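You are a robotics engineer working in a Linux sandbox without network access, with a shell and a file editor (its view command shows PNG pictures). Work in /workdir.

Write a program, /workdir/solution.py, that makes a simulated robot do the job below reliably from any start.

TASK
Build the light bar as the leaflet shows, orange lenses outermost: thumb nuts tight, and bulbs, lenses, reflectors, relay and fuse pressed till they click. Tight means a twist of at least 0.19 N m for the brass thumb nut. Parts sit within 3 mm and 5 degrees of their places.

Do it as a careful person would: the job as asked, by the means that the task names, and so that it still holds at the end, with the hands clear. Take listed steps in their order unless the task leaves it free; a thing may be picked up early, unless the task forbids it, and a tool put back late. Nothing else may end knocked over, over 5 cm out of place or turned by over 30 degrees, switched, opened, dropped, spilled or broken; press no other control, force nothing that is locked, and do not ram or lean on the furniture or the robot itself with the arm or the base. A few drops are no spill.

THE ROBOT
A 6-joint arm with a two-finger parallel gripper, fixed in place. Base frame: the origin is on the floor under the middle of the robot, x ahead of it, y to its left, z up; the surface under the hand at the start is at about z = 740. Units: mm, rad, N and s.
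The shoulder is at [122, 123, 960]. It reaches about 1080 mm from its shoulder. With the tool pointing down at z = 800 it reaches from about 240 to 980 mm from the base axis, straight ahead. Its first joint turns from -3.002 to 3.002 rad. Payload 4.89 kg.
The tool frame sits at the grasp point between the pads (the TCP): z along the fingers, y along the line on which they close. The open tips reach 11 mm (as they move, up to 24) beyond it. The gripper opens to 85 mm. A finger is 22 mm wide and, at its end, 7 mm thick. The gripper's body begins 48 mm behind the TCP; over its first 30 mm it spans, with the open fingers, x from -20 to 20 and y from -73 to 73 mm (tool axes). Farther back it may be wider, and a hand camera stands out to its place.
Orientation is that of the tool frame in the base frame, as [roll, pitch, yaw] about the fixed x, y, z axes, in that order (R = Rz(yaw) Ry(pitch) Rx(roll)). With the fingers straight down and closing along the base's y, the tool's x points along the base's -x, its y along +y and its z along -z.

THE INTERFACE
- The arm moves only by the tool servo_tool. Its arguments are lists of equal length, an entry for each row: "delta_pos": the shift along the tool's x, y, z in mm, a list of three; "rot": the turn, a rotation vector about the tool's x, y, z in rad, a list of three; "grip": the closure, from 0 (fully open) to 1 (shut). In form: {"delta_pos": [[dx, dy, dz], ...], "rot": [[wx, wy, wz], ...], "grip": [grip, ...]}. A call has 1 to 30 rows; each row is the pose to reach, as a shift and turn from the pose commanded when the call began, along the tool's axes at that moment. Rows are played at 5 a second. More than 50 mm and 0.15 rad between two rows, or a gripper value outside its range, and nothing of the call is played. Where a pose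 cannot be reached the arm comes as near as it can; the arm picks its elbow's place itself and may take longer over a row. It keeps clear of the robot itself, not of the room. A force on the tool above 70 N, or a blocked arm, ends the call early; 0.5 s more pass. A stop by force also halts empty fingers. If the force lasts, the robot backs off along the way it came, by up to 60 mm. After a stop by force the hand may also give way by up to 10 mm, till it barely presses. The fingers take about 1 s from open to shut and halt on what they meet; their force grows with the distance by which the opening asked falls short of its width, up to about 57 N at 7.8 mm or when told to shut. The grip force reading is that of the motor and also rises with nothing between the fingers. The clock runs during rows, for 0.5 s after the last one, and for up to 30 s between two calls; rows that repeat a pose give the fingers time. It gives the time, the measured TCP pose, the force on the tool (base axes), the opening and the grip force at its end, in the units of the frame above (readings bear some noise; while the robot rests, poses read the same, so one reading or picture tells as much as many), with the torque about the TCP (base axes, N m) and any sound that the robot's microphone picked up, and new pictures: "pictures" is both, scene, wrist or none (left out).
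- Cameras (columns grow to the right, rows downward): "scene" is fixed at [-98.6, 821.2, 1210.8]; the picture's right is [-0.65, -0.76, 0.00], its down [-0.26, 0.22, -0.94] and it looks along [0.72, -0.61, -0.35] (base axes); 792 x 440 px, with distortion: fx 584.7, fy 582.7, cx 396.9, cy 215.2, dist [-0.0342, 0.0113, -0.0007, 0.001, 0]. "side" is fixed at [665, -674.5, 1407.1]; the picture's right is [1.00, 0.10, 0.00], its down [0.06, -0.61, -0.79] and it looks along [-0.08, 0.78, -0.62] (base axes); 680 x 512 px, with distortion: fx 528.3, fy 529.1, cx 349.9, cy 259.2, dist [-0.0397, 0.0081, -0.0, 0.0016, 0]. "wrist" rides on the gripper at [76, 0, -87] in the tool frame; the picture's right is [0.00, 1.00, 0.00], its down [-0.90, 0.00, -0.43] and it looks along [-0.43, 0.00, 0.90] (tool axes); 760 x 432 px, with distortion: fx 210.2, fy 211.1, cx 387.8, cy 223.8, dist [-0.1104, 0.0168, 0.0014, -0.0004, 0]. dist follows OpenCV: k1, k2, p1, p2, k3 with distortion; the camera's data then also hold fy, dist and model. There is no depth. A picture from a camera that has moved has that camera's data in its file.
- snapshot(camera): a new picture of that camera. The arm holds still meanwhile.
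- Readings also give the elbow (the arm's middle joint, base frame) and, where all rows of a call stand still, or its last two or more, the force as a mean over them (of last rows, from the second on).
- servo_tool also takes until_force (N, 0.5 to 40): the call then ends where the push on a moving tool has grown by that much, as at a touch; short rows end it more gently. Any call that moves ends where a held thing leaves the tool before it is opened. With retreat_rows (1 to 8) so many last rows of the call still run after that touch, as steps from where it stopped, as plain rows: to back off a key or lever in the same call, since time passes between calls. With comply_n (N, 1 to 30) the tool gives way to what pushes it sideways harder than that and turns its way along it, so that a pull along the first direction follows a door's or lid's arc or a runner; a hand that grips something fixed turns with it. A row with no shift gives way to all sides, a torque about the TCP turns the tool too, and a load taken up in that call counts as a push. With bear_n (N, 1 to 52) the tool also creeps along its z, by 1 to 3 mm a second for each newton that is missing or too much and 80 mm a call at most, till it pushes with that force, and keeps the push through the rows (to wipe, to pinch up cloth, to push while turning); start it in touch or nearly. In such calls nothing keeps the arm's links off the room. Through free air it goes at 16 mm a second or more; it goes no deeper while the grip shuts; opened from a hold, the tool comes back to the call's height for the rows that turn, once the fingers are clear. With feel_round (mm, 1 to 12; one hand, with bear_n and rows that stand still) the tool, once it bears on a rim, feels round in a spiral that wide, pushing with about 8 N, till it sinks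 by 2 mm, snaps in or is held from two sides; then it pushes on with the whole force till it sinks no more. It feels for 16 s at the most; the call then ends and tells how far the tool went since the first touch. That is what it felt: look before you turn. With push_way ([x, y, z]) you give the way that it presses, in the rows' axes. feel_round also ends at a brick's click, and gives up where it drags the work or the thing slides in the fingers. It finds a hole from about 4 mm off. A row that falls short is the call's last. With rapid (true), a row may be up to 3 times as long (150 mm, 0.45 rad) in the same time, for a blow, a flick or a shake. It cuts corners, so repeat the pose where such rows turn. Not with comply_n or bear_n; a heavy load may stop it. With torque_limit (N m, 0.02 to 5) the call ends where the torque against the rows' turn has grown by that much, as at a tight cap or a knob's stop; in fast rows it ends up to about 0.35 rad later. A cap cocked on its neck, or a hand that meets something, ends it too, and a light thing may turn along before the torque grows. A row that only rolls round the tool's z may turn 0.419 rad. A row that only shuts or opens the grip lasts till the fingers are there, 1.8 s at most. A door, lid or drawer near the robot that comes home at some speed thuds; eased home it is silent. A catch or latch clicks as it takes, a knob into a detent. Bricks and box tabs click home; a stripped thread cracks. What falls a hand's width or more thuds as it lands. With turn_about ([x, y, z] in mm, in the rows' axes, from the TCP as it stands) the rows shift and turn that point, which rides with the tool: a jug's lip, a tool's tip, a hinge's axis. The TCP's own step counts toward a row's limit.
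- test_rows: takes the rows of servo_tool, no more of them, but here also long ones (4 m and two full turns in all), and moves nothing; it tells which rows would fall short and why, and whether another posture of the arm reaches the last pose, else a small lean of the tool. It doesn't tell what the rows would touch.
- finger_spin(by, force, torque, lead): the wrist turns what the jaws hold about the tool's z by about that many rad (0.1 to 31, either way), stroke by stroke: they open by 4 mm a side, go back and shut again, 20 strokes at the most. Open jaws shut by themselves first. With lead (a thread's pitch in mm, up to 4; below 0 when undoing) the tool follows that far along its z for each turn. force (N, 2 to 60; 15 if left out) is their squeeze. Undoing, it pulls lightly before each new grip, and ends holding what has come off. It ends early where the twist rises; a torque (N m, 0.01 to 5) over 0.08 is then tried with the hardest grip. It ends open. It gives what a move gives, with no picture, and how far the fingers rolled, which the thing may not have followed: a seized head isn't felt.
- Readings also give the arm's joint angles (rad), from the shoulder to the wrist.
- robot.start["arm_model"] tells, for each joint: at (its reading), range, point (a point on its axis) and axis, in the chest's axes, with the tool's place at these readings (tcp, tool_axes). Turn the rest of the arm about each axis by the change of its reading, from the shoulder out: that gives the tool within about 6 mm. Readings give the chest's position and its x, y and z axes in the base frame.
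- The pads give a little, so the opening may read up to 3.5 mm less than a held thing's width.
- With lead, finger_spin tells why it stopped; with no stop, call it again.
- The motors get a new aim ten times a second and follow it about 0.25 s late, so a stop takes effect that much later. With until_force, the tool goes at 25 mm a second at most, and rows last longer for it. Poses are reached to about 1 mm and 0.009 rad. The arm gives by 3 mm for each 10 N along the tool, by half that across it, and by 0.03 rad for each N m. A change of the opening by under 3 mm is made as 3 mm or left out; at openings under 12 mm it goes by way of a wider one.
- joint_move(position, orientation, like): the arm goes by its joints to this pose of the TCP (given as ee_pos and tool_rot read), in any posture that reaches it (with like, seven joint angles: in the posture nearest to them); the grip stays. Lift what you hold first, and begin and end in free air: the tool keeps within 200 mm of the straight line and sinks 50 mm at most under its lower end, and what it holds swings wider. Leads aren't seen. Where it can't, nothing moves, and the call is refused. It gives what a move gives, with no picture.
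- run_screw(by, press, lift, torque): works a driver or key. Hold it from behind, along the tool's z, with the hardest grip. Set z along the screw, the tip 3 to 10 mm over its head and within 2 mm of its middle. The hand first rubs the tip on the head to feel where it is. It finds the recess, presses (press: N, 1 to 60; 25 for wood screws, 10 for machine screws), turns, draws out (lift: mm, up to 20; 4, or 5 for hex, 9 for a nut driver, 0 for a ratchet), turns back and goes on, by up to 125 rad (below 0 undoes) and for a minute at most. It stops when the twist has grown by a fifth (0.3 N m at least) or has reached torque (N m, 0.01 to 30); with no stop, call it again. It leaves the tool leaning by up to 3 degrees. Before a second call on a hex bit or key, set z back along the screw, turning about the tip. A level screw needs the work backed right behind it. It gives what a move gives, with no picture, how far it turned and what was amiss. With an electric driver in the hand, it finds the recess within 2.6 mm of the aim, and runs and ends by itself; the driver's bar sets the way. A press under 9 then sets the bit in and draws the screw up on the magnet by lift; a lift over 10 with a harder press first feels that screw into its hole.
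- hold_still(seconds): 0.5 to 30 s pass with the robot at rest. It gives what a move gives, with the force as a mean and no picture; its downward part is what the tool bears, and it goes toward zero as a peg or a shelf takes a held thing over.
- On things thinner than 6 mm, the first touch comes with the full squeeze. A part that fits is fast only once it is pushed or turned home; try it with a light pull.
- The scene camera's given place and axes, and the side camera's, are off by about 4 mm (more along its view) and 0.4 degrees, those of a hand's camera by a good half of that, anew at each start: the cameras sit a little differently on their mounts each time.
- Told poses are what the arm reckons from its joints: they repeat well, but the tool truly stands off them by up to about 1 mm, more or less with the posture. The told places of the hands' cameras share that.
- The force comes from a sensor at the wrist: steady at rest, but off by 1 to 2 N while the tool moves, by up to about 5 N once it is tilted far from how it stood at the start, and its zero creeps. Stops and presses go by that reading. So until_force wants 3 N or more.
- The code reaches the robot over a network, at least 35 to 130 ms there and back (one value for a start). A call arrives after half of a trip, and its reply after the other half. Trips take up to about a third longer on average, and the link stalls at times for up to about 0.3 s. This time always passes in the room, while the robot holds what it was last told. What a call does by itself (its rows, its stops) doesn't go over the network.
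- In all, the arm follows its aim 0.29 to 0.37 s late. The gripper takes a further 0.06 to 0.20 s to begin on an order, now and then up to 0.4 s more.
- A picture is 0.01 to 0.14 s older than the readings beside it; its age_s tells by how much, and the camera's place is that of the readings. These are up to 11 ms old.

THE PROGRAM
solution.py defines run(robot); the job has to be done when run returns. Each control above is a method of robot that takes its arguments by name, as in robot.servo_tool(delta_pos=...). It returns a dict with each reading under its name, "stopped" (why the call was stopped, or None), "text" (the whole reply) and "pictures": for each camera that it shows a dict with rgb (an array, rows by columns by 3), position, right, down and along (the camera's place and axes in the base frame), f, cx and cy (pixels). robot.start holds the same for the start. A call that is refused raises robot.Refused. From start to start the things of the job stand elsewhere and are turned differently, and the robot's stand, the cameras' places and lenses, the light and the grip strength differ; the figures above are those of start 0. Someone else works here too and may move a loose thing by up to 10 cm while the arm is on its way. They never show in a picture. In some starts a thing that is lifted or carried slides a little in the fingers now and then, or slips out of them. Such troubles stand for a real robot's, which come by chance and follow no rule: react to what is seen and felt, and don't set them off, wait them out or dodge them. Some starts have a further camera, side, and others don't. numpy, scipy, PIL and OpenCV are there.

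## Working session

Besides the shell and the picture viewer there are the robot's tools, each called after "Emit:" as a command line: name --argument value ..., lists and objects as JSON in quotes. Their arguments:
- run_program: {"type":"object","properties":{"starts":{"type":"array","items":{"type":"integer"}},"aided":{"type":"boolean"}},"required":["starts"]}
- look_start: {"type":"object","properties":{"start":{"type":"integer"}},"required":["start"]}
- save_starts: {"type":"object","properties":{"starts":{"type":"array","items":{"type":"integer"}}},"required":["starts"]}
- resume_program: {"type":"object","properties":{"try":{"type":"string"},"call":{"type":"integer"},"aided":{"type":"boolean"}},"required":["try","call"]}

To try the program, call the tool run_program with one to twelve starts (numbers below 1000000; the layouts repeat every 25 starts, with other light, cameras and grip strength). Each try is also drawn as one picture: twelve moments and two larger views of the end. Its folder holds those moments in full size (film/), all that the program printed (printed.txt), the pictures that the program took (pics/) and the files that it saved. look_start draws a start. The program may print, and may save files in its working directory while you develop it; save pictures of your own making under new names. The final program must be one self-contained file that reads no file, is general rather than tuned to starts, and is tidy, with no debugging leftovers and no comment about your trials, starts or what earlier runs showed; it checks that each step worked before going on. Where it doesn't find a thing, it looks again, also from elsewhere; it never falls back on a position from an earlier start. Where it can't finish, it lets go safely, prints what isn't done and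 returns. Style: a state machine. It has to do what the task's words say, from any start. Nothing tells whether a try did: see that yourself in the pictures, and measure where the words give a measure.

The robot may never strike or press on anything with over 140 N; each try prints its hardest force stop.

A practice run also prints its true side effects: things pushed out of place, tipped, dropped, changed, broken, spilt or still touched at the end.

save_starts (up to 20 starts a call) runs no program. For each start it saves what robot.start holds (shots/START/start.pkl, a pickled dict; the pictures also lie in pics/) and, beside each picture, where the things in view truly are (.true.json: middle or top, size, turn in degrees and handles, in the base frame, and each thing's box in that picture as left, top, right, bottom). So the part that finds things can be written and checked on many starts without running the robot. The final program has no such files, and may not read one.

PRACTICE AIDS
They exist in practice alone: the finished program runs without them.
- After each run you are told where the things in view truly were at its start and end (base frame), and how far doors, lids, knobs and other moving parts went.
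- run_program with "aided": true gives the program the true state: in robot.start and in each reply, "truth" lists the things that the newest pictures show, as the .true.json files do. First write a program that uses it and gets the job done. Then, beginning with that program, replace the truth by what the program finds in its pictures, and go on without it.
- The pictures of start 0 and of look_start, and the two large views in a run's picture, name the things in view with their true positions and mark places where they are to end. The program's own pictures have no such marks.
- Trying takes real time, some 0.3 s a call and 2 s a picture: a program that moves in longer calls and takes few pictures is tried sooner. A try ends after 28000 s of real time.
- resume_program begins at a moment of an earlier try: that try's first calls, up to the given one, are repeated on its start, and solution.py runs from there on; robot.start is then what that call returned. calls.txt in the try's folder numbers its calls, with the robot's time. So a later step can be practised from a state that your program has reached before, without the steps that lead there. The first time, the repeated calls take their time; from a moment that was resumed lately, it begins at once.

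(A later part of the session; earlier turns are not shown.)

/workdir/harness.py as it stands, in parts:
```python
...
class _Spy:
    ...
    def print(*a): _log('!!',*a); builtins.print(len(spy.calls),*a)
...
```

```bash
cd /workdir && cat src/65_plan.py
```

```text
# ---------------------------------------------------------------- planning grips

def hand_corners(opening):
    """Outermost points of the fingers, the gripper's body and the camera, in the tool frame."""
    half, tip = opening / 2, finger_tip(opening)
    ledges = [(11, half, tip), (11, half + 8, tip), (14, half + 31, tip - 46),
              (20, max(half + 31, 66), -60), (36, 36, -75)]
    return np.array([(a * x, b * y, z) for x, y, z in ledges for a in (-1, 1) for b in (-1, 1)]
                    + [(x, y, z) for x, z in ((98, -75), (108, -100)) for y in (-24, 24)])


def hand_skin(opening):
    """Points spread over the faces between those corners."""
    pairs = hand_corners(opening).reshape(-1, 2, 3)
    rungs = np.linspace(pairs[:, 0], pairs[:, 1], 9, axis=1)
    return np.vstack([np.linspace(rungs[:-4], rungs[2:-2], 4).reshape(-1, 3), *rungs[-2:]])


def drawn_back(tool):
    """Where the fingers set out for a grip: straight over it, or back along them if one is lower than the other."""
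    return shift(25 * Z) @ tool if abs(tool[2, 1]) < 0.07 else tool @ shift(-25 * Z)


def headroom(points, opening):
    """How far the hand can advance along its z before it meets any of the points (in the tool frame)."""
    x, y, z = np.abs(points[:, 0]), np.abs(points[:, 1]), points[:, 2]
    out, tip = y - opening / 2, finger_tip(opening)
    front = np.select(
        [(x < 11.3) & (out > -0.3) & (out < 8), (x < 15) & (out > 0) & (out < 33), (x < 21) & (out < 20),
         (x < 21) & (y < max(opening / 2 + 33, 68)),
         (np.hypot(x, y) < 46) | (np.abs(points[:, 0] - 70) < 40) & (y < 26)],
        [tip, tip - 17 - 1.1 * np.maximum(out - 8, 0), tip - 38, -45, -72], -1000)
    return (z - front).min(initial=1000)


@dataclass
class Move:
    """Takes a part, seen in `pose`, with the tool at `grip` in its frame, and brings it to `target`."""
    cost: float
    pose: np.ndarray = None
    grip: np.ndarray = None
    width: float = 0.0
    opening: float = 0.0
    target: np.ndarray = None
    final: bool = False
    skew: float = 0.0
    drag: np.ndarray = None  # how far the open fingers draw the part along to give it the skew


class Planner:
    SAFE_HEIGHT = 72  # above the table, for the lowest point of the hand and of what it holds
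    RELEASE = 9  # how much wider than a part the fingers open to let it go

    def __init__(self, kinematics, bench):
        self.kinematics, self.bench = kinematics, bench

    def outward(self, point):
        return unit((point - self.kinematics.origin) * [1, 1, 0])

    def raised(self, pose, load=NOTHING):
        """The pose, lifted till the hand and the load's points (in the tool frame) are at the safe height."""
        points = apply(pose, np.vstack([hand_corners(0), hand_corners(85), load]))
        safe = np.maximum(self.bench.cloth.under(points) + 10, self.bench.level + self.SAFE_HEIGHT)
        return shift(Z * (safe - points[:, 2]).max(initial=0)) @ pose

    def path(self, start, end, load):
        """Rows that take the arm by its joints from one posture to another, high enough; None if it is barred."""
        ends = [self.kinematics.chain(posture)[0][2, 3] for posture in (start, end)]
        for count in itertools.accumulate(itertools.repeat(1), lambda count, _: int(1.15 * count) + 1):
            poses = []
            for share in np.linspace(0, 1, count + 1):
                pose = self.kinematics.chain(start + (end - start) * share)[0]
                pose[2, 3] = max(pose[2, 3], ends[0] + (ends[1] - ends[0]) * share)
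                poses.append(self.raised(pose, load))
            if all(rows_between(a, b) == 1 for a, b in zip(poses, poses[1:])) or count > 150:
                postures = [self.kinematics.solve(pose) for pose in poses[1:-1]]
                return poses if all(posture is None or self.arm_is_clear(posture) for posture in postures) else None

    def low_path(self, start, end, part, load, opening):
        """Rows from over one pose to over another that keep the hand and the load's points (in the tool frame)
        just above all that they pass; None if the arm can't go that way."""
        postures = [self.kinematics.solve(pose) for pose in (start, end)]
        if any(posture is None for posture in postures):
            return None
        pads, points = Z * finger_tip(opening), np.vstack([hand_skin(opening), load])
        margins, relief = 6 + 0.11 * norm(points - pads), Relief(self.bench.obstacles(part), 4)
        for count in itertools.count(2):
            poses = [self.kinematics.chain(posture)[0] for posture in np.linspace(*postures, count)]
            places = np.linspace(apply(start, pads), apply(end, pads), count)
            poses = [shift(place - apply(pose, pads)) @ pose for pose, place in zip(poses, places)]
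            if all(rows_between(a, b, 18) == 1 for a, b in zip(poses, poses[1:])):
                break
        tops = [np.maximum(relief.under(apply(pose, points)), self.bench.floor(apply(pose, points))) for pose in poses]
        heights = [(top + margins - points @ pose[2, :3]).max() for top, pose in zip(tops, poses)]
        heights = ndimage.maximum_filter1d([start[2, 3], *heights, end[2, 3]], 3)[1:-1]
        for pose, height in zip(poses, heights):
            pose[2, 3] = height
        postures = [self.kinematics.solve(pose) for pose in poses]
        return poses if all(posture is not None and self.arm_is_clear(posture) for posture in postures) else None

    def viewpoint(self, eye, way, lean):
        """A pose that has the camera at or near `eye`, facing a level `way`, with the fingers leaning that way."""
        for back, more, higher in sorted(itertools.product(range(0, 300, 20), (0, -0.2, 0.2, -0.4), (0, 40, 100)),
                                         key=lambda change: change[0] + 150 * abs(change[1]) + change[2]):
            pose = turn(Z, heading(way)) @ turn(Y, -lean - more) @ DOWN @ shift(-Mount.STATED[:3, 3])
            pose = self.raised(shift(eye - back * self.outward(eye) + higher * Z) @ pose)
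            if self.effort(pose) < np.inf:
                return pose
        return None

    def close_ups(self, point, height, swivel=0.0):
        way = turn(Z, swivel)[:3, :3] @ self.outward(point)
        eyes = [point + height * (Z - back * way + side * np.cross(Z, way))
                for back, side in ((0.1, 0.6), (0.75, 0), (0.1, -0.6))]
        return [self.viewpoint(eye, way, 22 * DEG) for eye in eyes]

    def arm_is_clear(self, posture):
        pose, joints = self.kinematics.chain(posture)
        links = np.vstack([np.linspace(a, b, 5) for a, b in zip(joints, [*joints[1:], apply(pose, -130 * Z)])])
        least = np.maximum(self.bench.cloth.under(links) + 15, self.bench.level + 62)
        if any(links[:, 2] < least) or joints[:, 2].min() < self.bench.level + 85:
            return False
        if not self.bench.leaflet:
            return True
        hand = apply(pose, hand_corners(60))
        offset = np.abs(apply(inverse(self.bench.leaflet.pose), np.vstack([links, hand])) - LEAFLET.middle)
        gaps = norm(np.maximum(offset - np.ptp(LEAFLET.corners, axis=0) / 2, 0))
        return gaps[:len(links)].min() > 75 and gaps[len(links):].min() > 10

    def effort(self, pose):
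        """How awkward a pose of the tool is; infinite where the arm can't take it."""
        lean = angle_between(pose[:3, 2], -Z)
        posture = self.kinematics.solve(pose) if lean < 63 * DEG else None
        if posture is None or not self.arm_is_clear(posture):
            return np.inf
        strain = 0.02 * posture[5] ** 2 + 0.15 / posture[2] + 0.2 / np.sin(posture[4]) - 0.2
        return lean ** 2 + 3 * max(lean - 0.85, 0) + strain

    def room(self, pose, opening, obstacles):
        """How far the hand can advance from the pose and still keep off the floor and the obstacles."""
        corners = apply(pose, hand_corners(opening))
        above = corners[:, 2] - self.bench.floor(corners) - np.where(np.arange(len(corners)) < 8, 1.0, 4.0)
        return min(above.min() / -pose[2, 2], headroom(apply(inverse(pose), obstacles), opening) - 0.8)

    def admits(self, tool, width, part):
        """Whether the hand can stand at this pose with the part in its fingers."""
        return self.effort(tool) < np.inf and self.room(tool, width, self.bench.obstacles(part)) > -1

    def options(self, poses, grip, bias=0.0):
        """The part's poses that a grip reaches, easiest first. `bias` counts against its top pointing outward."""
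        efforts = [(self.effort(pose @ grip) + bias * (1 + pose[:3, 2] @ self.outward(pose[:3, 3])), k)
                   for k, pose in enumerate(poses) if pose[2, :3] @ grip[:3, 2] < -0.45]
        return [(effort, poses[k]) for effort, k in sorted(efforts) if effort < np.inf]

    def best_move(self, part, targets, final, skew=0.0):
        """The cheapest way to bring the part to one of the target poses in one grip, if there is any.
        With `skew`, the fingers first turn it by that much where it lies."""
        kind, best, by_axis = KINDS[part.model], Move(12.0), final and part.model is NUT
        obstacles, reach = self.bench.obstacles(part), 135 + part.model.radius
        far = np.sign(part.pose[:3, 0] @ self.outward(part.middle))
        pivot = 45 * far if part.model in PLATES and abs(skew) < 10 * DEG else 0
        turning = about(part.middle + pivot * part.pose[:3, 0], turn(Z, skew))
        part = Thing(part.model, turning @ part.pose)
        here = np.vstack([obstacles[norm(obstacles - part.middle) < reach], part.cloud[::3]])
        there = obstacles[norm(obstacles - targets[0][:3, 3]) < reach]
        choices, poses = [], twins(part.model, part.pose, False)
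        for grip, width, face in kind.grips:
            picks = self.options(poses, grip) if not by_axis or grip[2, 2] < -0.999 else []
            places = self.options(targets, grip, 0 if final else 0.5) if picks else []
            if places and not (skew and part.model in PLATES and far * grip[0, 3] > -40):
                choices.append((picks[0][0] + places[0][0], grip, width, face, picks, places))
        for least, centred, width, face, picks, places in sorted(choices, key=lambda choice: choice[0]):
            for slide in (0,) if by_axis else (0, -3, 3, -6, 6, -9, 9, -13, 13):
                grip, lever = centred @ shift(slide, 0, -finger_tip(width)), abs(slide) + abs(centred[0, 3])
                band = face[np.abs(face[:, 0] - slide) < 11] - (slide, 0)
                if not len(band):
                    continue
                deepest = centred[2, 3] - NUT_HOLD if by_axis else min(band[:, 1].min() + 20, band[:, 1].max() + 3)
                bound = least + hold_cost(band, deepest, lever)
                starts = [(effort + 2 / spare, pose, width + 2 * spare,
                           min(self.room(pose @ grip, width + gap, here) for gap in (2, spare, 2 * spare)))
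                          for effort, pose in picks if bound + effort - picks[0][0] + 0.25 < best.cost
                          for spare in np.array([8, 4.5, 2.2]) + 16 * abs(skew)]
                starts = [start for start in starts if start[3] > band[:, 1].min() + 2.5]
                ends = [(effort, target, min(self.room(target @ grip, width + gap, there) for gap in (0, self.RELEASE)))
                        for effort, target in places if starts and bound + effort - places[0][0] < best.cost]
                for start, end in itertools.product(frontier(starts), frontier(ends)):
                    depth = min(start[-1], end[-1], deepest)
                    pads = apply(start[1], centred[:3, 3])
                    move = Move(start[0] + end[0] + hold_cost(band, depth, lever), start[1], grip @ shift(Z * depth),
                                width, start[2], end[1], final, skew, pads - apply(inverse(turning), pads))
                    if move.cost < best.cost and self.can_lift(move, part.model):
                        best = move
        return best if best.pose is not None else None

    def can_lift(self, move, model):
        load = apply(inverse(move.grip), model.corners)
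        return all(self.effort(tool) < np.inf and self.effort(self.raised(drawn_back(tool), load)) < np.inf
                   for tool in (shift(-move.drag) @ move.pose @ move.grip, move.target @ move.grip))

    def to_seat(self, part, job, skew=0.0):
        targets = twins(part.model, shift(Z * job.kind.drop) @ self.bench.seat(job), True)
        return self.best_move(part, targets, True, skew)

    def next_move(self, part, job):
        """The thing to move and how: the part to its seat if one grip will do, else to a handier place,
        else a neighbour out of its way."""
        for skew in np.array([0, 5, -5, 9, -9, 12, -12, 16, -16, 22, -22]) * DEG:
            move = self.to_seat(part, job, skew) if not skew or part.model in PLATES else None
            move = move or self.aside(part, job, skew)
            if move:
                return part, move
        for other in sorted(self.bench.neighbours(part), key=lambda other: norm(other.middle - part.middle)):
            move = self.aside(other) if other in self.bench.loose else None
            if move:
                return other, move
        return part, None

    def free_spots(self, part):
        """Level places between the boards with room round them, the handiest first."""
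        corners = self.bench.board_corners()
        low, high = corners.min(0), corners.max(0)
        grid = np.mgrid[low[0]:high[0]:15, low[1]:high[1]:15].reshape(2, -1).T
        grid = grid[self.bench.within(grid, -35)]
        spots = np.column_stack([grid, self.bench.floor(np.insert(grid, 2, self.bench.level, axis=1))])
        space = cKDTree(self.bench.obstacles(part)[:, :2]).query(grid)[0] - min(part.model.radius, 45)
        reach = norm(grid - self.kinematics.origin[:2])
        costs = 60 / np.maximum(space + 10, 0.1) + np.abs(reach - 580) / 150 + norm(spots - part.middle) / 1000
        chosen = []
        for spot in spots[np.argsort(costs)][np.sort(costs) < 12]:
            if all(norm(spot - other) > 60 for other in chosen):
                chosen.append(spot)
        return chosen[:3]

    def aside(self, part, job=None, skew=0.0):
        """A move to a free place. With a job, it leaves the part so that it can then go to its seat,
        or failing that, a step nearer to that."""
        halfway, taken = None, cKDTree(self.bench.obstacles(part)[:, :2])
        for spot in self.free_spots(part):
            for up in KINDS[part.model].rests:
                lying = swing(up, Z) @ shift(-part.model.middle)
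                lying[2, 3] -= apply(lying, part.model.corners)[:, 2].min()
                targets = [shift(spot) @ turn(Z, yaw * DEG) @ lying @ turn(Z, spin)
                           for yaw in range(0, 360, 20) for spin in (0, np.pi)[:1 + (up[2] == 0)]]
                targets = [pose for pose in targets
                           if taken.query(apply(pose, part.model.cloud[::4])[:, :2])[0].min() > 4]
                for _ in range(4):
                    move = self.best_move(part, targets, False, skew) if targets else None
                    if not move:
                        break
                    if not job or self.leads_on(part, move.target, job):
                        return move
                    halfway = halfway or move
                    targets = [target for target in targets if not alike(part.model, target, move.target, 30 * DEG)]
            if halfway:
                break
        return halfway

    def leads_on(self, part, pose, job):
        actual, part.pose = part.pose, pose
        move, part.pose = self.to_seat(part, job), actual
        return move is not None


def rows_between(pose, other, step=46.0):
    change = inverse(pose) @ other
    return int(max(norm(change[:3, 3]) / step, norm(rotvec(change)) / 0.138)) + 1


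def twins(model, pose, all_round):
    """Poses in which the part looks the same; the first has its y level."""
    if model not in ROUND:
        return [pose, pose @ turn(Z, np.pi)][:1 + all_round]
    level = np.arctan2(pose[2, 1], pose[2, 0]) if abs(pose[2, 2]) < 0.999 else 0
    return [pose @ turn(Z, level + spin * DEG) for spin in range(0, 360 if all_round else 180, 15)]


def frontier(options):
    """Drops the options (cost first, room last) that a cheaper one with as much room makes needless."""
    kept = []
    for option in sorted(options, key=lambda option: option[0]):
        if not kept or option[-1] > kept[-1][-1] + 0.2:
            kept.append(option)
    return kept


def hold_cost(band, depth, lever):
    """How insecure a hold is, from the points of the gripped face that lie in line with the pads."""
    held = band[band[:, 1] < depth]
    bite = np.minimum(depth - held[:, 1], 11 - np.abs(held[:, 0])).max(initial=0)
    if bite < 2.5:
        return np.inf
    return 5 / bite + (5 + norm(held.mean(0)) / 4) / (norm(held.std(0)) + 0.1) + lever / 40
```

```bash
cd /workdir && cat src/70_arm.py; sed -n 630,668p runs/038_start149/calls.txt | cut -c1-220; grep -n "RELAY" src/35_models.py
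```

```text
# ---------------------------------------------------------------- moving the arm

class Setback(Exception):
    """A step didn't go as planned."""


class Arm:
    FULL_OPENING = 85.3
    SLACK = np.repeat([0.6, 0.006], 3)  # how far the tool may rest from the commanded pose
    GIVE = 0.35  # mm per N

    def __init__(self, robot, planner):
        self.robot, self.planner, self.mount = robot, planner, Mount()
        self.snaps = 0  # parts heard going home
        self.clicks = 0  # the same, less those heard coming out and those already counted as fitted
        self.note(robot.start)
        self.aim, self.asked_opening, self.tare = self.pose, self.opening, self.force

    def note(self, reply):
        self.reply, self.stopped = reply, reply.get("stopped")
        self.pose = frame(Rotation.from_euler("xyz", reply["tool_rot"]).as_matrix(), reply["ee_pos"])
        self.posture = np.delete(reply["joint angles"], 2)
        self.opening, self.force, self.twist = reply["grip_width"], np.array(reply["wrist_force"]), reply["moment"][2]
        for sound in re.findall("snap|click|pop", str(reply.get("heard"))):
            self.snaps += sound != "pop"
            self.clicks += -1 if sound == "pop" else 1

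    @property
    def push(self):
        """How hard the hand presses down."""
        return self.force[2] - self.tare[2]

    def view(self):
        return View(self.reply["pictures"]["wrist"], self.pose[:3, 3], self.opening, self.mount)

    def play(self, poses, look=False, **options):
        """Goes through the poses, one a row, till it is stopped; `look` takes a picture at the end.
        Rows count from the commanded pose, which isn't told: `aim` keeps track of it."""
        grip = float(np.clip(1 - self.asked_opening / self.FULL_OPENING, 0, 1))
        for first in range(0, len(poses), 30):
            batch, shifts, turns = poses[first:first + 30], [], [np.zeros(3)]
            for row in inverse(self.aim) @ np.array(batch):
                short = rotvec(row)
                turns.append(min(short, short - 2 * np.pi * unit(short), key=lambda way: norm(way - turns[-1])))
                shifts.append(row[:3, 3].tolist())
            picture = "wrist" if look and first + 30 >= len(poses) else "none"
            self.note(self.robot.servo_tool(delta_pos=shifts, rot=np.array(turns[1:]).tolist(),
                                            grip=[grip] * len(batch), pictures=picture, **options))
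            gap = step_between(batch[-1], self.pose)
            self.aim = nudged(batch[-1], gap - 0.85 * np.clip(gap, -self.SLACK, self.SLACK))
            if self.stopped:
                break

    def line(self, *poses, step=46.0):
        rows = [self.aim]
        for pose in poses:
            start, count = rows[-1], rows_between(rows[-1], pose, step)
            rows += [nudged(start, step_between(start, pose) * (k + 1) / count) for k in range(count)]
        return rows[1:]

    def glide(self, *poses, step=46.0, look=False):
        """Moves in straight lines through free air."""
        self.play(self.line(*poses, step=step) + [poses[-1]] * look, look)
        if self.stopped:
            raise Setback(self.stopped.split(";")[0])
        self.tare = self.force
        return self.view() if look else None

    def rise(self, load=NOTHING):
        above = self.planner.raised(self.aim, load)
        if above[2, 3] > self.aim[2, 3] + 3:
            self.glide(above, step=20)

    def route(self, pose, load=NOTHING):
        """Rows that lead to the pose, nearer to the base if the leaflet is in the way; None if there is no way."""
        kinematics = self.planner.kinematics
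        drawn_in = [shift(kinematics.origin + 450 * self.planner.outward(end[:3, 3])) @ frame(end[:3, :3])
                    for end in (self.pose, pose)]
        for stops in ([pose], [*drawn_in, pose], [*map(upright, drawn_in), pose]):
            postures = [self.posture] + [kinematics.solve(stop) for stop in stops]
            if all(posture is not None for posture in postures):
                legs = [self.planner.path(a, b, load) for a, b in zip(postures, postures[1:])]
                if all(legs):
                    return [row for leg in legs for row in leg[1:]]
        return None

    def travel(self, pose, opening, load=NOTHING, look=False):
        """Rises to the safe height and goes to the pose."""
        self.rise(load)
        self.asked_opening, rows = opening, self.route(pose, load)
        if not rows:
            raise Setback("the arm has no clear way")
        return self.glide(*rows, look=look)

    def feel(self, *poses, force=5.0, step=5.0, look=False):
        """Moves slowly in straight lines, and tells whether it touched something on the way."""
        self.play(self.line(*poses, step=step), look, until_force=force)
        return bool(self.stopped)

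    def bear(self, force, poses, **options):
        """Presses straight down while it goes through the poses."""
        self.play(poses, bear_n=force, push_way=(-self.aim[2, :3]).tolist(), **options)

    def press(self, force, seconds):
        """Presses straight down, and gives way to the sideways force that the last push has built up."""
        relief = np.clip(0.5 * self.GIVE * (self.force - self.tare), -2, 2) * [1, 1, 0]
        self.bear(force, [shift(relief * (self.push > 10)) @ self.aim] * round(5 * seconds))

    def ease(self):
        """Takes the push off, by as much as the arm has given under it."""
        for _ in range(4):
            if self.push > 3:
                self.play([shift(Z * self.GIVE * self.push) @ self.aim])

    def open_to(self, opening):
        self.asked_opening = opening
        self.play([self.aim])

    def rolls(self, angle, step=0.41):
        """Rows that turn the last joint to the given reading."""
        change = angle - self.posture[5]
        return [self.aim @ turn(Z, roll) for roll in np.linspace(0, change, int(abs(change) / step) + 2)[1:]]


630 1387.0 s servo_tool
631 1389.3 s servo_tool
632 1391.6 s servo_tool
633 1393.9 s servo_tool
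634 1394.8 s servo_tool
635 1395.7 s servo_tool
636 1397.2 s servo_tool
637 1401.9 s servo_tool
638 1403.5 s servo_tool
639 1405.1 s servo_tool
640 1410.6 s servo_tool
641 1414.0 s servo_tool
642 1415.5 s servo_tool
643 1417.0 s servo_tool
644 1422.9 s servo_tool
645 1424.2 s servo_tool
646 1425.3 s servo_tool
647 1427.6 s servo_tool
648 1429.5 s servo_tool
649 1431.4 s servo_tool
650 1433.3 s servo_tool
651 1435.4 s servo_tool
652 1437.5 s servo_tool
653 1438.4 s servo_tool
654 1439.3 s servo_tool
655 1440.4 s servo_tool
656 1441.6 s servo_tool
657 1443.3 s servo_tool
658 1444.2 s servo_tool
659 1445.6 s servo_tool
660 1447.9 s servo_tool
661 1450.2 s servo_tool
662 1452.5 s servo_tool
663 1454.8 s servo_tool
664 1455.7 s servo_tool
665 1456.6 s servo_tool
666 1457.9 s servo_tool
667 1460.7 s servo_tool
668 1462.6 s servo_tool
8:RELAY_SOCKET, FUSE_SOCKET = (0, 30), (0, -30)
11:             box((34, 34), (BAR_TOP, 26.5), "black", RELAY_SOCKET, 3),
50:RELAY = Model([box((27.4, 27.4), (11.2, 36.9), "blue"),
```

```bash
cd /workdir && cat > a10.py <<'E'
import glob,re,sys
name=sys.argv[1]
for d in sorted(glob.glob('runs/03[1-6]*')):
    try: L=open(d+'/log.txt').read().split('\n')
    except: continue
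    st=None; out=[]
    for l in L:
        if l and l[0] not in ' !': st=l
        if st and name in st:
            if 'final=True' in l: out.append(re.search(r'lean \S+',l).group(0)+' '+re.search(r'tip.*',l).group(0).replace('  ',' '))
            if st.split()[0] in('INSERT','PRESS','PUSH'):
                m=re.search(r"'bear_n': ([\d.]+).*?\} \[(.*?)\] F\[(.*?)\].* g([\d.]+)",l)
                if m: out.append(f"{st[:2]}{float(m.group(1)):.0f}:{float(m.group(2).split(',')[2]):.1f}"+('*' if re.search('snap|click',l) else '')); g=m.group(4)
            if l.startswith('!!'): out.append('!!')
    if out: print(d[5:],'g',g,' '.join(out))
E
python a10.py relay; python a10.py fuse | head -40
```

```text
031_start52 g 55.2 lean 45,-45 tip[ 0.  -2.98 22.79] IN3:804.9 IN10:801.2 IN25:798.6 PR40:794.5*
031_start53 g 57.9 lean -52,45 tip[-10.  -0.  21.33] IN3:803.3 IN10:799.9 IN25:793.8*
031_start56 g 47.6 lean -44,44 tip[-0.  0.  24.05] IN3:805.6 IN10:804.5 IN25:800.5 PR40:796.7*
031_start61 g 48.3 lean -45,45 tip[ 1.25 0.  21.06] IN3:801.4 IN10:799.9 IN25:796.4 PR40:792.0*
031_start63 g 54.9 lean -44,45 tip[ 0.  -0.87 23.18] IN3:806.0 IN10:802.3 IN25:796.5*
031_start65 g 36.5 lean -45,44 tip[ 1.89 0.  21.7 ] IN3:804.6 IN10:804.6 IN25:804.5 PR40:804.4 PR52:804.2 PR52:802.2 PU12:822.4 PU30:817.3*
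031_start67 g 45.6 lean -44,44 tip[ 5.77 0.  21.33] IN3:801.3 IN10:798.8 IN25:792.6*
031_start68 g 54.3 lean -45,45 tip[ 1.25 0.  21.06] IN3:801.5 IN10:800.1 IN25:796.0 PR40:792.5*
031_start69 g 45.5 lean -44,45 tip[ 1.51 0.  21.32] IN3:802.3 IN10:800.8 IN25:797.4 PR40:793.1*
031_start74 g 53.9 lean -44,44 tip[ 1.25 0.  21.06] IN3:800.9 IN10:798.9 IN25:792.7*
031_start85 g 54.7 lean 0,0 tip[ 0. -0. 16.9] IN3:806.0 IN10:804.6 IN25:800.8 PR40:796.0*
034_start57 g 52.0 lean 0,0 tip[ 0. -0. 16.9] IN3:806.2 IN10:806.2 IN25:806.2 IN8:806.2 IN3:806.3 IN10:806.2 IN25:806.2 IN3:806.2 IN10:806.2 IN25:806.2 IN3:806.2 IN10:806.2 IN25:806.1 IN3:806.1 IN10:806.1 IN25:806.1 IN3:806.3 IN10:806.3 IN25:806.3 !! lean 0,0 tip[ 0. -0. 16.9] IN3:806.6 IN10:803.7 IN25:800.1 PR40:796.2*
035_start100 g 35.3 lean -44,45 tip[-0.28 0.  24.33] IN3:806.6 IN10:805.2 IN25:801.9 PU12:822.8 PU30:821.8 PU52:817.6*
035_start101 g 51.0 lean -44,45 tip[-0.87 0.  23.18] IN3:808.1 IN10:806.1 IN25:802.2 PU12:821.9 PU30:817.2*
035_start104 g 62.0 lean -37,52 tip[ 0.79 0.  20.87] IN3:800.2 IN10:798.9 IN25:795.6 PR40:790.5*
035_start105 g 47.0 lean 44,-45 tip[ 0.  -0.87 23.18] IN3:805.6 IN10:802.1 IN25:796.0*
035_start107 g 49.1 lean 0,0 tip[ 0. -0. 16.9] IN3:806.1 IN10:805.0 IN25:801.9 PR40:796.4*
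035_start108 g 56.4 lean -45,44 tip[ 3.7  0.  19.26] IN3:801.5 IN10:799.8 IN25:796.0 PR40:792.1*
035_start109 g 37.9 lean -44,45 tip[-0.87 0.  23.18] IN3:805.1 IN10:803.8 IN25:800.2 PU12:821.8 PU30:820.7 PU52:817.0*
035_start110 g 52.7 lean 0,0 tip[ 0. -0. 16.9] IN3:805.6 IN10:803.7 IN25:800.1 PR40:795.0*
035_start112 g 36.6 lean -44,45 tip[-0.87 0.  23.18] IN3:807.0 IN10:807.0 IN25:807.0 PR40:806.9 PR52:806.7 PU12:824.9 PU30:822.6 PU52:817.0*
035_start114 g 38.3 lean 44,-44 tip[ 0.  -2.04 21.85] IN3:803.2 IN10:802.0 IN25:798.0 PU12:821.2 PU30:820.6 PU52:816.2*
035_start121 g 48.6 lean -45,44 tip[-0.87 0.  23.18] IN3:805.1 IN10:803.6 IN25:799.6 PR40:796.1*
035_start122 g 49.2 lean 52,-37 tip[ 4.34 0.  28.25] IN3:812.0 IN10:810.7 IN25:806.3 PR40:801.8*
036_start102 g 45.9 lean 45,-44 tip[ 0.  -2.17 21.98] IN3:803.9 IN10:801.8 IN25:797.6 PR40:793.3*
036_start103 g 63.5 lean -52,44 tip[ 9.57 0.  20.89] IN3:802.4 IN10:801.0 IN25:797.4 PR40:792.8*
036_start106 g 49.2 lean -44,45 tip[ 0.19 0.  24.24] IN3:806.9 IN10:804.6 IN25:799.9 PR40:796.2*
036_start111 g 46.5 lean -44,45 tip[ 1.25 0.  21.06] IN3:803.0 IN10:801.5 IN25:797.7 PR40:793.4*
036_start113 g 45.9 lean -45,45 tip[-0.  0.87 23.18] IN3:804.4 IN10:803.1 IN25:799.6 PR40:795.2*
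036_start115 g 56.5 lean -45,44 tip[ 2.14 0.  21.95] IN3:803.0 IN10:799.6 IN25:794.1*
036_start116 g 50.7 lean -44,45 tip[-0.87 0.  23.18] IN3:805.0 IN10:804.0 IN25:800.1 PR40:795.5*
036_start117 g 48.9 lean -45,44 tip[ 5.94 0.  25.74] IN3:806.4 IN10:804.0 IN25:798.1*
036_start118 g 59.7 lean -45,44 tip[ 1.25 0.  21.06] IN3:799.9 IN10:798.4 IN25:794.6 PR40:790.8*
036_start119 g 47.2 lean -40,52 tip[-1.04 0.  23.25] IN3:801.4 IN10:799.4 IN25:795.7 PR40:791.7*
036_start120 g 47.5 lean -45,45 tip[-0.87 0.  23.18] IN3:804.1 IN10:801.7 IN25:795.6*
036_start123 g 57.7 lean -45,44 tip[-0.87 0.  23.18] IN3:804.5 IN10:802.8 IN25:799.3 PR40:795.3*
031_start52 g 55.8 lean 37,-52 tip[-0.  5.19 19.22] IN3:797.2 IN10:792.9 IN25:787.7*
031_start53 g 57.5 lean 62,-52 tip[ 0.  -2.4 20.86] IN3:795.4 IN10:794.0 IN25:789.1*
031_start56 g 47.7 lean 44,-45 tip[-0.  4.27 18.58] IN3:796.6 IN10:795.0 IN25:789.2*
031_start61 g 39.1 lean 45,-45 tip[-0.  4.13 18.45] IN3:804.0 IN10:800.7 IN25:799.9 PR40:798.5 PR52:796.4 PR52:789.7 PU12:818.0 PU30:812.6*
031_start63 g 54.5 lean 41,-52 tip[-0.  6.6 16.52] IN3:795.3 IN10:791.1 IN25:784.8*
031_start65 g 46.9 lean 37,-52 tip[-0.  3.2 21.47] IN3:799.7 IN10:796.0 IN25:790.8*
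031_start67 g 45.8 lean 45,-45 tip[-0.  4.22 18.53] IN3:798.1 IN10:794.0 IN25:788.4*
031_start68 g 54.6 lean 44,-45 tip[-0.  4.25 18.56] IN3:796.5 IN10:794.7 IN25:789.8*
031_start69 g 35.6 lean 45,-45 tip[ 0.  -4.15 18.47] IN3:803.3 IN10:803.0 IN25:802.6 IN8:796.4 IN3:796.4 IN10:796.1 IN25:795.8 PR40:794.9 PR52:784.9 PR52:777.2 PU12:816.4 PU30:812.5*
031_start74 g 53.5 lean 45,-44 tip[-0.  4.2 18.51] IN3:798.3 IN10:797.2 IN25:789.2*
031_start85 g 55.3 lean 45,-45 tip[-0.  4.39 18.71] IN3:797.4 IN10:795.3 IN25:789.7*
034_start57 g 51.8 lean 45,-44 tip[-0.  4.43 18.75] IN3:799.9 IN10:796.2 IN25:790.0*
035_start100 g 45.9 lean 49,-52 tip[-0.  5.26 19.28] IN3:799.3 IN10:798.2 IN25:789.7*
035_start101 g 59.7 lean 44,-45 tip[-0.  4.31 18.62] IN3:799.1 IN10:795.2 IN25:789.0*
035_start104 g 62.2 lean 45,-45 tip[-0.  4.31 18.62] IN3:799.7 IN10:795.9 IN25:790.0*
035_start105 g 47.0 lean 45,-45 tip[-0.  4.21 18.52] IN3:799.2 IN10:795.1 IN25:789.6*
035_start107 g 48.8 lean 44,-45 tip[-0.  4.35 18.67] IN3:797.4 IN10:794.0 IN25:788.8*
035_start108 g 56.6 lean 26,-52 tip[-0.  0.04 22.83] IN3:802.2 IN10:799.0 IN25:792.4*
035_start109 g 46.9 lean 45,-45 tip[-0.  4.16 18.48] IN3:795.6 IN10:793.6 IN25:789.1*
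035_start110 g 52.5 lean -45,44 tip[-0.  5.34 28.14] IN3:810.0 IN10:806.6 IN25:800.4*
035_start112 g 46.4 lean -44,45 tip[-0.  4.5 18.81] IN3:808.1 IN10:808.1 IN25:807.8 IN8:797.2 IN3:797.1 IN10:797.0 IN25:796.7 PR40:794.4 PR52:788.9 PU12:792.1 PU30:792.1 PU52:792.1 PU52:792.1 !! lean 44,-45 tip[-0.  4.66 18.98] IN3:806.1 IN10:806.0 IN25:805.6 IN8:798.7 IN3:798.5 IN10:798.0 IN25:792.8*
035_start114 g 48.6 lean 58,-44 tip[ 0.  -6.26 16.33] IN3:797.4 IN10:792.6 IN25:787.7*
035_start121 g 48.4 lean 44,-45 tip[-0.  4.11 18.43] IN3:799.6 IN10:795.0 IN25:789.5*
035_start122 g 49.9 lean -45,45 tip[-0.  6.  24.56] IN3:806.5 IN10:804.4 IN25:796.4*
036_start102 g 45.9 lean 37,-52 tip[-0.  5.12 19.16] IN3:795.1 IN10:793.1 IN25:788.0*
036_start103 g 63.5 lean 62,-52 tip[ 0.  -2.4 20.86] IN3:797.2 IN10:794.8 IN25:789.1*
036_start106 g 48.7 lean 45,-45 tip[-0.  4.2 18.52] IN3:800.8 IN10:796.5 IN25:790.0*
036_start111 g 46.8 lean 37,-52 tip[-0.  3.19 21.47] IN3:804.3 IN10:801.5 IN25:798.4 PR40:794.5*
036_start113 g 46.0 lean 41,-52 tip[-0.  6.43 16.39] IN3:799.1 IN10:797.0 IN25:787.9*
036_start115 g 56.7 lean 45,-45 tip[-0.  4.32 18.63] IN3:798.5 IN10:795.3 IN25:789.1*
036_start116 g 50.6 lean 45,-45 tip[-0.  4.17 18.48] IN3:797.7 IN10:794.2 IN25:788.7*
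036_start117 g 48.7 lean 45,-45 tip[-0.  4.22 18.54] IN3:798.4 IN10:796.5 IN25:791.7 PR40:787.1*
036_start118 g 60.3 lean 45,-44 tip[ 0.  -4.27 18.59] IN3:799.9 IN10:799.6 IN25:793.1 PR40:787.8*
036_start119 g 46.6 lean 45,-44 tip[-0.  4.21 18.52] IN3:799.2 IN10:797.5 IN25:792.7 PR40:788.0*
036_start120 g 46.0 lean 45,-45 tip[-0.  4.22 18.53] IN3:799.6 IN10:797.2 IN25:792.3 PR40:788.1*
036_start123 g 57.6 lean 47,-52 tip[-0.  3.23 25.28] !! lean 62,-37 tip[-0.  7.41 22.6 ] IN3:806.9 IN10:802.8 IN25:796.9*
```

```bash
cd /workdir && cat > a11.py <<'E'
import glob,re,sys
for name in ('bulb','lens','reflector','relay','fuse'):
  print('==',name); good=[]
  for d in sorted(glob.glob('runs/03[1-6]*')):
    try: L=open(d+'/log.txt').read().split('\n')
    except: continue
    st=None; seq=[]
    def flush():
        global seq
        if any(s[0]=='PR' for s in seq):
            k=[i for i,s in enumerate(seq) if s[0]=='PR'][0]
            give=seq[k-2][2]-seq[k-1][2] if k>=2 else None
            ok=[s[1] for s in seq if s[0]=='PR' and s[3]]
            if ok: good.append((round(give,1),int(ok[0])))
            else: print(d[5:],'give',round(give,1),' '.join(f"{a}{f:.0f}:{z:.1f}{'*'*c}" for a,f,z,c in seq[k-3:]))
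        seq=[]
    for l in L:
        if l and l[0] not in ' !':
            st=l
            if st.split()[0] not in('PRESS','PUSH'): flush()
        if st and name in st and st.split()[0] in('INSERT','PRESS','PUSH'):
            m=re.search(r"'bear_n': (?:np.float64\()?([\d.]+).*?\} \[(.*?)\] F\[(.*?)\].* g([\d.]+)",l)
            if m: seq.append((st[:2],float(m.group(1)),float(m.group(2).split(',')[2]),bool(re.search('snap|click',l))))
  print('clicked in PRESS:',sorted(good))
E
python a11.py
```

```text
== bulb
031_start65 give 0.1 IN3:804.4 IN10:804.3 IN25:804.2 PR40:801.3 PR52:794.5 PR52:794.5 PU12:815.3 PU30:814.4*
035_start104 give 0.6 IN3:798.7 IN10:798.5 IN25:797.9 PR40:797.2 PR52:793.4 PU12:823.4 PU30:823.2 PU52:823.1 PU52:823.1
clicked in PRESS: [(0.1, 40), (0.1, 40), (0.2, 40), (0.2, 40), (0.2, 40), (0.2, 40), (0.2, 40), (0.3, 40), (0.3, 40), (0.3, 40), (0.3, 40), (0.3, 40), (0.4, 40), (0.4, 40), (0.4, 40), (0.4, 40), (0.4, 40), (0.4, 40), (0.4, 40), (0.4, 40), (0.4, 40), (0.4, 40), (0.4, 40), (0.4, 40), (0.4, 40), (0.5, 40), (0.5, 40), (0.5, 40), (0.5, 40), (0.5, 40), (0.5, 40), (0.5, 40), (0.5, 40), (0.5, 40), (0.5, 40), (0.5, 40), (0.5, 40), (0.5, 40), (0.5, 40), (0.5, 40), (0.5, 40), (0.5, 40), (0.6, 40), (0.6, 40), (0.6, 40), (0.6, 40), (0.6, 40), (0.6, 40), (0.6, 40), (0.6, 40), (0.6, 40), (0.6, 40), (0.6, 40), (0.6, 40), (0.7, 40), (0.7, 40), (0.7, 40), (0.8, 40), (0.8, 40), (0.8, 40), (1.0, 40), (7.1, 40)]
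== lens
031_start56 give 0.0 IN3:796.8 IN10:796.8 IN25:796.8 PR40:796.7 PR52:795.5 PR52:789.2
031_start56 give 0.9 IN3:796.3 IN10:796.2 IN25:795.3 PR40:795.0 PR52:793.2 PR52:789.2 PU12:820.7 PU30:820.5 PU52:820.4 PU52:820.4
031_start56 give 0.1 IN3:796.9 IN10:796.9 IN25:796.8 PR40:796.6 PR52:794.3 PR52:789.3
031_start57 give 0.0 IN3:796.2 IN10:796.1 IN25:796.1 PR40:796.1 PR52:795.7 PR52:789.2
031_start57 give 0.3 IN3:796.3 IN10:796.1 IN25:795.8 PR40:795.6 PR52:794.9 PR52:789.1
031_start57 give 0.3 IN3:796.6 IN10:796.5 IN25:796.2 PR40:795.7 PR52:795.5 PR52:789.1
clicked in PRESS: [(0.1, 40), (0.1, 40), (0.1, 40), (0.1, 40), (0.1, 40), (0.1, 40), (0.2, 40), (0.2, 40), (0.2, 40), (0.2, 40), (0.2, 40), (0.2, 40), (0.2, 40), (0.2, 40), (0.2, 40), (0.2, 40), (0.2, 40), (0.2, 40), (0.2, 40), (0.2, 40), (0.2, 40), (0.2, 40), (0.2, 40), (0.2, 40), (0.2, 40), (0.3, 40), (0.3, 40), (0.3, 40), (0.3, 40), (0.3, 40), (0.3, 40), (0.3, 40), (0.3, 40), (0.3, 40), (0.3, 40), (0.3, 40), (0.3, 40), (0.3, 40), (0.3, 40), (0.3, 40), (0.3, 40), (0.3, 40), (0.3, 40), (0.3, 40), (0.3, 40), (0.3, 40), (0.3, 40), (0.3, 40), (0.4, 40), (0.4, 40), (0.4, 40), (0.4, 40), (0.4, 40), (0.4, 40), (0.4, 40), (0.4, 40), (0.4, 40), (0.4, 40), (0.4, 40), (0.5, 40), (0.5, 40), (0.5, 40), (0.5, 40), (0.5, 40), (0.5, 40), (0.5, 40), (0.5, 40), (0.5, 40), (0.6, 40), (0.6, 40), (0.6, 40), (0.6, 40), (0.7, 40), (0.7, 40), (0.7, 40), (0.8, 40), (1.2, 52), (3.6, 40), (4.3, 40)]
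== reflector
clicked in PRESS: []
== relay
031_start65 give 0.1 IN3:804.6 IN10:804.6 IN25:804.5 PR40:804.4 PR52:804.2 PR52:802.2 PU12:822.4 PU30:817.3*
035_start112 give 0.0 IN3:807.0 IN10:807.0 IN25:807.0 PR40:806.9 PR52:806.7 PU12:824.9 PU30:822.6 PU52:817.0*
clicked in PRESS: [(2.6, 40), (3.1, 40), (3.3, 40), (3.4, 40), (3.5, 40), (3.5, 40), (3.5, 40), (3.6, 40), (3.6, 40), (3.6, 40), (3.7, 40), (3.8, 40), (3.8, 40), (3.8, 40), (3.8, 40), (3.9, 40), (4.0, 40), (4.0, 40), (4.1, 40), (4.2, 40), (4.4, 40), (4.7, 40)]
== fuse
031_start61 give 0.8 IN3:804.0 IN10:800.7 IN25:799.9 PR40:798.5 PR52:796.4 PR52:789.7 PU12:818.0 PU30:812.6*
031_start69 give 0.3 IN3:796.4 IN10:796.1 IN25:795.8 PR40:794.9 PR52:784.9 PR52:777.2 PU12:816.4 PU30:812.5*
035_start112 give 0.3 IN3:797.1 IN10:797.0 IN25:796.7 PR40:794.4 PR52:788.9 PU12:792.1 PU30:792.1 PU52:792.1 PU52:792.1
clicked in PRESS: [(3.1, 40), (4.8, 40), (4.8, 40), (4.9, 40), (6.5, 40)]
```

```bash
cd /workdir && for r in 031_start65 035_start112; do awk '/^[A-Z]/{on=($0~/relay/)} on' runs/$r/log.txt | cut -c1-190 | grep -v "^   like" | sed -n 5,48p; done
```

```text
   part [497.09 568.61 762.54] z[ 0.75 -0.66 -0.  ] 0.97 move 3.4 final=True skew 0 lean -45,44 w27.4 open43 tip[ 1.89  0.   21.7 ]
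PICK relay @670 real4353
   #671 t1610 servo16P  [512.8, 555.2, 836.5] F[-0.4, 0.8, -0.1] Mz0.0 w43.9 g0.1  
   #672 t1613 servo12 {'until_force': 5.0} [512.1, 556.5, 781.8] F[-0.5, 1.0, -0.3] Mz0.04 w43.9 g0.1  
   #673 t1615 servo1  [512.2, 556.8, 780.9] F[-0.6, 0.6, 0.2] Mz0.0 w28.1 g46.9  
ALIGN relay @673 real4360
   #674 t1616 servo5 {'until_force': 40} [512.1, 556.8, 803.9] F[-0.9, 0.3, -0.6] Mz-0.07 w28.1 g46.8  
   #675 t1621 servo20P  [690.2, 284.2, 815.6] F[2.5, -2.2, -1.5] Mz-0.22 w28.1 g46.9  
   held 1.49 d[-2.47  0.5   3.45] r[0.02 1.92 0.13] at[689.13 264.34 791.33]
   #676 t1622 servo1P {'until_force': 5.0} [691.3, 284.2, 814.2] F[2.2, -2.2, -2.2] Mz-0.19 w28.1 g46.6  
   held 1.42 d[ 0.21  0.06 -0.27] r[-0.01  0.05  0.03] at[690.19 265.21 789.6 ]
   #677 t1623 servo1  [691.3, 284.0, 812.6] F[2.0, -2.1, -0.8] Mz-0.16 w28.1 g46.9  
INSERT relay @677 real4380
   height 14.2
   #678 t1625 servo8 {'until_force': 4} [691.3, 284.4, 804.7] F[1.8, -2.5, -0.5] Mz-0.14 w28.1 g47.3 stopped in row 7: the force on the tool changed by as much a 
   #679 t1627 servo6 {'bear_n': 3} [691.3, 284.4, 804.6] F[1.4, -3.0, 1.9] Mz-0.14 w28.1 g46.7  
   #680 t1629 servo6 {'bear_n': 10} [691.3, 284.5, 804.6] F[0.2, -4.1, 8.8] Mz-0.2 w28.1 g46.9  
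   #681 t1631 servo6 {'bear_n': 25} [691.2, 284.7, 804.5] F[-2.1, -3.7, 25.6] Mz-0.22 w28.1 g46.7  
   height 6.2
   seat [689.91 265.14 755.39]
PRESS relay @681 real4413
   #682 t1633 servo7 {'bear_n': 40} [691.2, 285.0, 804.4] F[-5.9, -6.4, 41.8] Mz-0.33 w28.1 g46.8  
   #683 t1635 servo7 {'bear_n': 52} [691.1, 284.9, 804.2] F[-1.9, -6.3, 51.2] Mz-0.26 w28.1 g47.0  
   #684 t1640 servo22P {'bear_n': 52} [691.1, 284.2, 802.2] F[-4.0, -7.8, 51.5] Mz-0.37 w28.1 g47.1  
   held 1.36 d[-1.08 -0.11 -1.16] r[-0.03 -6.31 -0.01] at[690.37 266.32 778.05]
   height 4.3
PUSH relay @684 real4456
   #685 t1641 servo1  [691.1, 283.7, 802.3] F[5.3, -2.6, 9.2] Mz-0.2 w28.1 g46.7  
   #686 t1642 servo1  [689.7, 283.1, 802.2] F[5.4, -1.9, 0.2] Mz-0.14 w28.1 g46.4  
   #687 t1643 servo1  [689.0, 282.2, 801.1] F[2.7, -2.5, -0.9] Mz-0.24 w36.9 g0.1  
   #688 t1644 servo2  [689.1, 282.6, 837.0] F[2.1, -2.4, -1.6] Mz-0.2 w36.9 g0.1  
   #689 t1646 servo6  [689.1, 265.1, 835.7] F[0.1, 0.4, -0.2] Mz0.03 w0.0 g37.5  
   #690 t1647 servo1  [689.2, 265.0, 835.7] F[0.2, 0.0, -0.3] Mz0.01 w0.0 g38.5  
   #691 t1648 servo3 {'until_force': 5.0} [689.4, 265.3, 826.1] F[0.5, 0.0, 0.9] Mz0.01 w0.0 g37.2 stopped in row 3: the force on the tool changed by as much a 
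   #692 t1650 servo8 {'bear_n': 12} [690.5, 265.2, 822.4] F[0.0, -2.5, 11.3] Mz0.03 w0.0 g37.3  
   #693 t1653 servo8 {'bear_n': 30} [689.3, 265.0, 817.3] F[-7.2, -1.9, 28.5] Mz0.02 w0.0 g36.5  heard: snap
   #694 t1654 servo1  [689.4, 265.0, 817.3] F[-3.4, 1.5, 7.6] Mz0.02 w0.0 g37.0  
   #695 t1654 servo1  [690.0, 264.8, 817.1] F[-0.8, 0.6, 3.3] Mz0.02 w0.0 g37.0  
   #696 t1655 servo1  [690.1, 264.8, 817.2] F[0.9, -0.3, 0.7] Mz0.03 w0.0 g37.4  
CHECK relay @696 real4499
   #697 t1657 servo3P  [689.5, 264.7, 853.0] F[0.8, -0.3, -1.1] Mz0.01 w0.0 g38.2  
   part [540.05 469.52 762.46] z[0. 1. 0.] 0.80 move 3.3 final=True skew 0 lean -44,45 w27.4 open43 tip[-0.87  0.   23.18]
PICK relay @601 real2836
   #602 t1359 servo22P  [540.2, 491.9, 837.0] F[-0.8, -0.3, 0.6] Mz0.06 w43.6 g0.0  
   #603 t1362 servo13 {'until_force': 5.0} [538.8, 491.7, 778.6] F[-1.2, 0.1, 1.2] Mz0.11 w43.6 g0.2  
   #604 t1364 servo1  [538.8, 491.8, 778.8] F[-1.2, 0.1, 1.2] Mz0.12 w28.0 g46.5  
ALIGN relay @604 real2844
   #605 t1365 servo4 {'until_force': 40} [538.8, 491.6, 796.3] F[-1.1, -0.2, -0.2] Mz0.1 w28.0 g47.0  
   #606 t1370 servo22P  [714.8, 197.3, 816.3] F[-1.8, 0.6, 1.3] Mz0.16 w28.0 g46.6  
   held 1.44 d[-0.91  0.03  6.61] r[0.   7.07 0.  ] at[704.41 179.95 789.36]
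   #607 t1371 servo1P {'until_force': 5.0} [713.6, 199.5, 819.5] F[-1.1, 0.2, 0.3] Mz0.07 w28.0 g47.1  
   held 1.34 d[ 0.05  0.02 -0.06] r[0.   0.05 0.  ] at[704.95 185.22 790.32]
   #608 t1372 servo1  [714.2, 199.0, 816.3] F[-1.6, 0.4, 0.7] Mz0.12 w28.0 g46.9  
INSERT relay @608 real2865
   height 13.2
   #609 t1374 servo8 {'until_force': 4} [714.0, 199.1, 807.0] F[-1.5, 0.1, 1.4] Mz0.1 w28.0 g46.9 stopped in row 8: the force on the tool changed by as much a 
   #610 t1376 servo6 {'bear_n': 3} [714.0, 199.1, 807.0] F[-2.3, -0.4, 4.0] Mz0.13 w28.0 g46.9  
   #611 t1378 servo6 {'bear_n': 10} [714.1, 199.2, 807.0] F[-3.3, -1.1, 8.7] Mz0.11 w28.0 g47.4  
   #612 t1380 servo6 {'bear_n': 25} [714.2, 199.2, 807.0] F[-5.1, -0.6, 24.6] Mz0.11 w28.0 g46.3  
   height 4.0
   height 4.0
   seat [705.18 184.6  755.41]
PRESS relay @612 real2900
   #613 t1382 servo7 {'bear_n': 40} [714.4, 199.4, 806.9] F[-7.8, -1.4, 38.9] Mz0.07 w28.0 g46.8  
   #614 t1384 servo7 {'bear_n': 52} [714.2, 199.4, 806.7] F[-7.8, -2.3, 52.5] Mz0.02 w28.0 g47.0  
   height 3.8
PUSH relay @614 real2917
   #615 t1385 servo1  [713.7, 198.9, 806.8] F[1.0, 1.1, 10.1] Mz0.1 w28.0 g46.7  
   #616 t1386 servo1  [712.5, 197.6, 806.4] F[-1.1, 1.0, 1.3] Mz0.11 w28.0 g46.6  
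   #617 t1387 servo1  [712.5, 197.5, 806.4] F[-1.0, 0.6, 1.0] Mz0.09 w36.8 g0.2  
   #618 t1388 servo2  [712.3, 197.6, 837.1] F[-1.4, 0.3, 0.6] Mz0.09 w36.8 g0.0  
   #619 t1390 servo5  [704.4, 184.8, 836.5] F[0.1, -0.1, 0.6] Mz-0.03 w0.0 g37.9  
   #620 t1391 servo1  [704.5, 184.8, 836.5] F[0.4, -0.2, 0.5] Mz-0.03 w0.0 g37.3  
   #621 t1392 servo3 {'until_force': 5.0} [704.7, 184.4, 825.6] F[0.3, -0.4, 0.6] Mz-0.03 w0.0 g37.9 stopped in row 3: the force on the tool changed by as much a 
   #622 t1394 servo8 {'bear_n': 12} [705.8, 185.1, 824.9] F[-0.2, 1.6, 11.3] Mz-0.05 w0.0 g36.9  
   #623 t1397 servo8 {'bear_n': 30} [708.0, 188.3, 822.6] F[2.0, 9.7, 28.6] Mz-0.03 w0.0 g36.9  
   #624 t1399 servo8 {'bear_n': 52} [710.3, 193.2, 817.0] F[4.0, 18.8, 52.3] Mz-0.03 w0.0 g36.6  heard: snap
   #625 t1400 servo1  [708.2, 189.6, 817.0] F[5.4, 8.4, 15.5] Mz-0.04 w0.0 g37.2  
   #626 t1401 servo1  [706.8, 187.3, 817.1] F[2.8, 2.6, 6.7] Mz-0.04 w0.0 g37.9  
   #627 t1402 servo1  [705.4, 186.3, 817.1] F[0.2, -0.5, 1.2] Mz-0.03 w0.0 g37.3  
CHECK relay @627 real2974
   #628 t1403 servo3P  [705.6, 186.7, 851.7] F[0.5, -0.5, 0.5] Mz-0.04 w0.0 g37.9  
```

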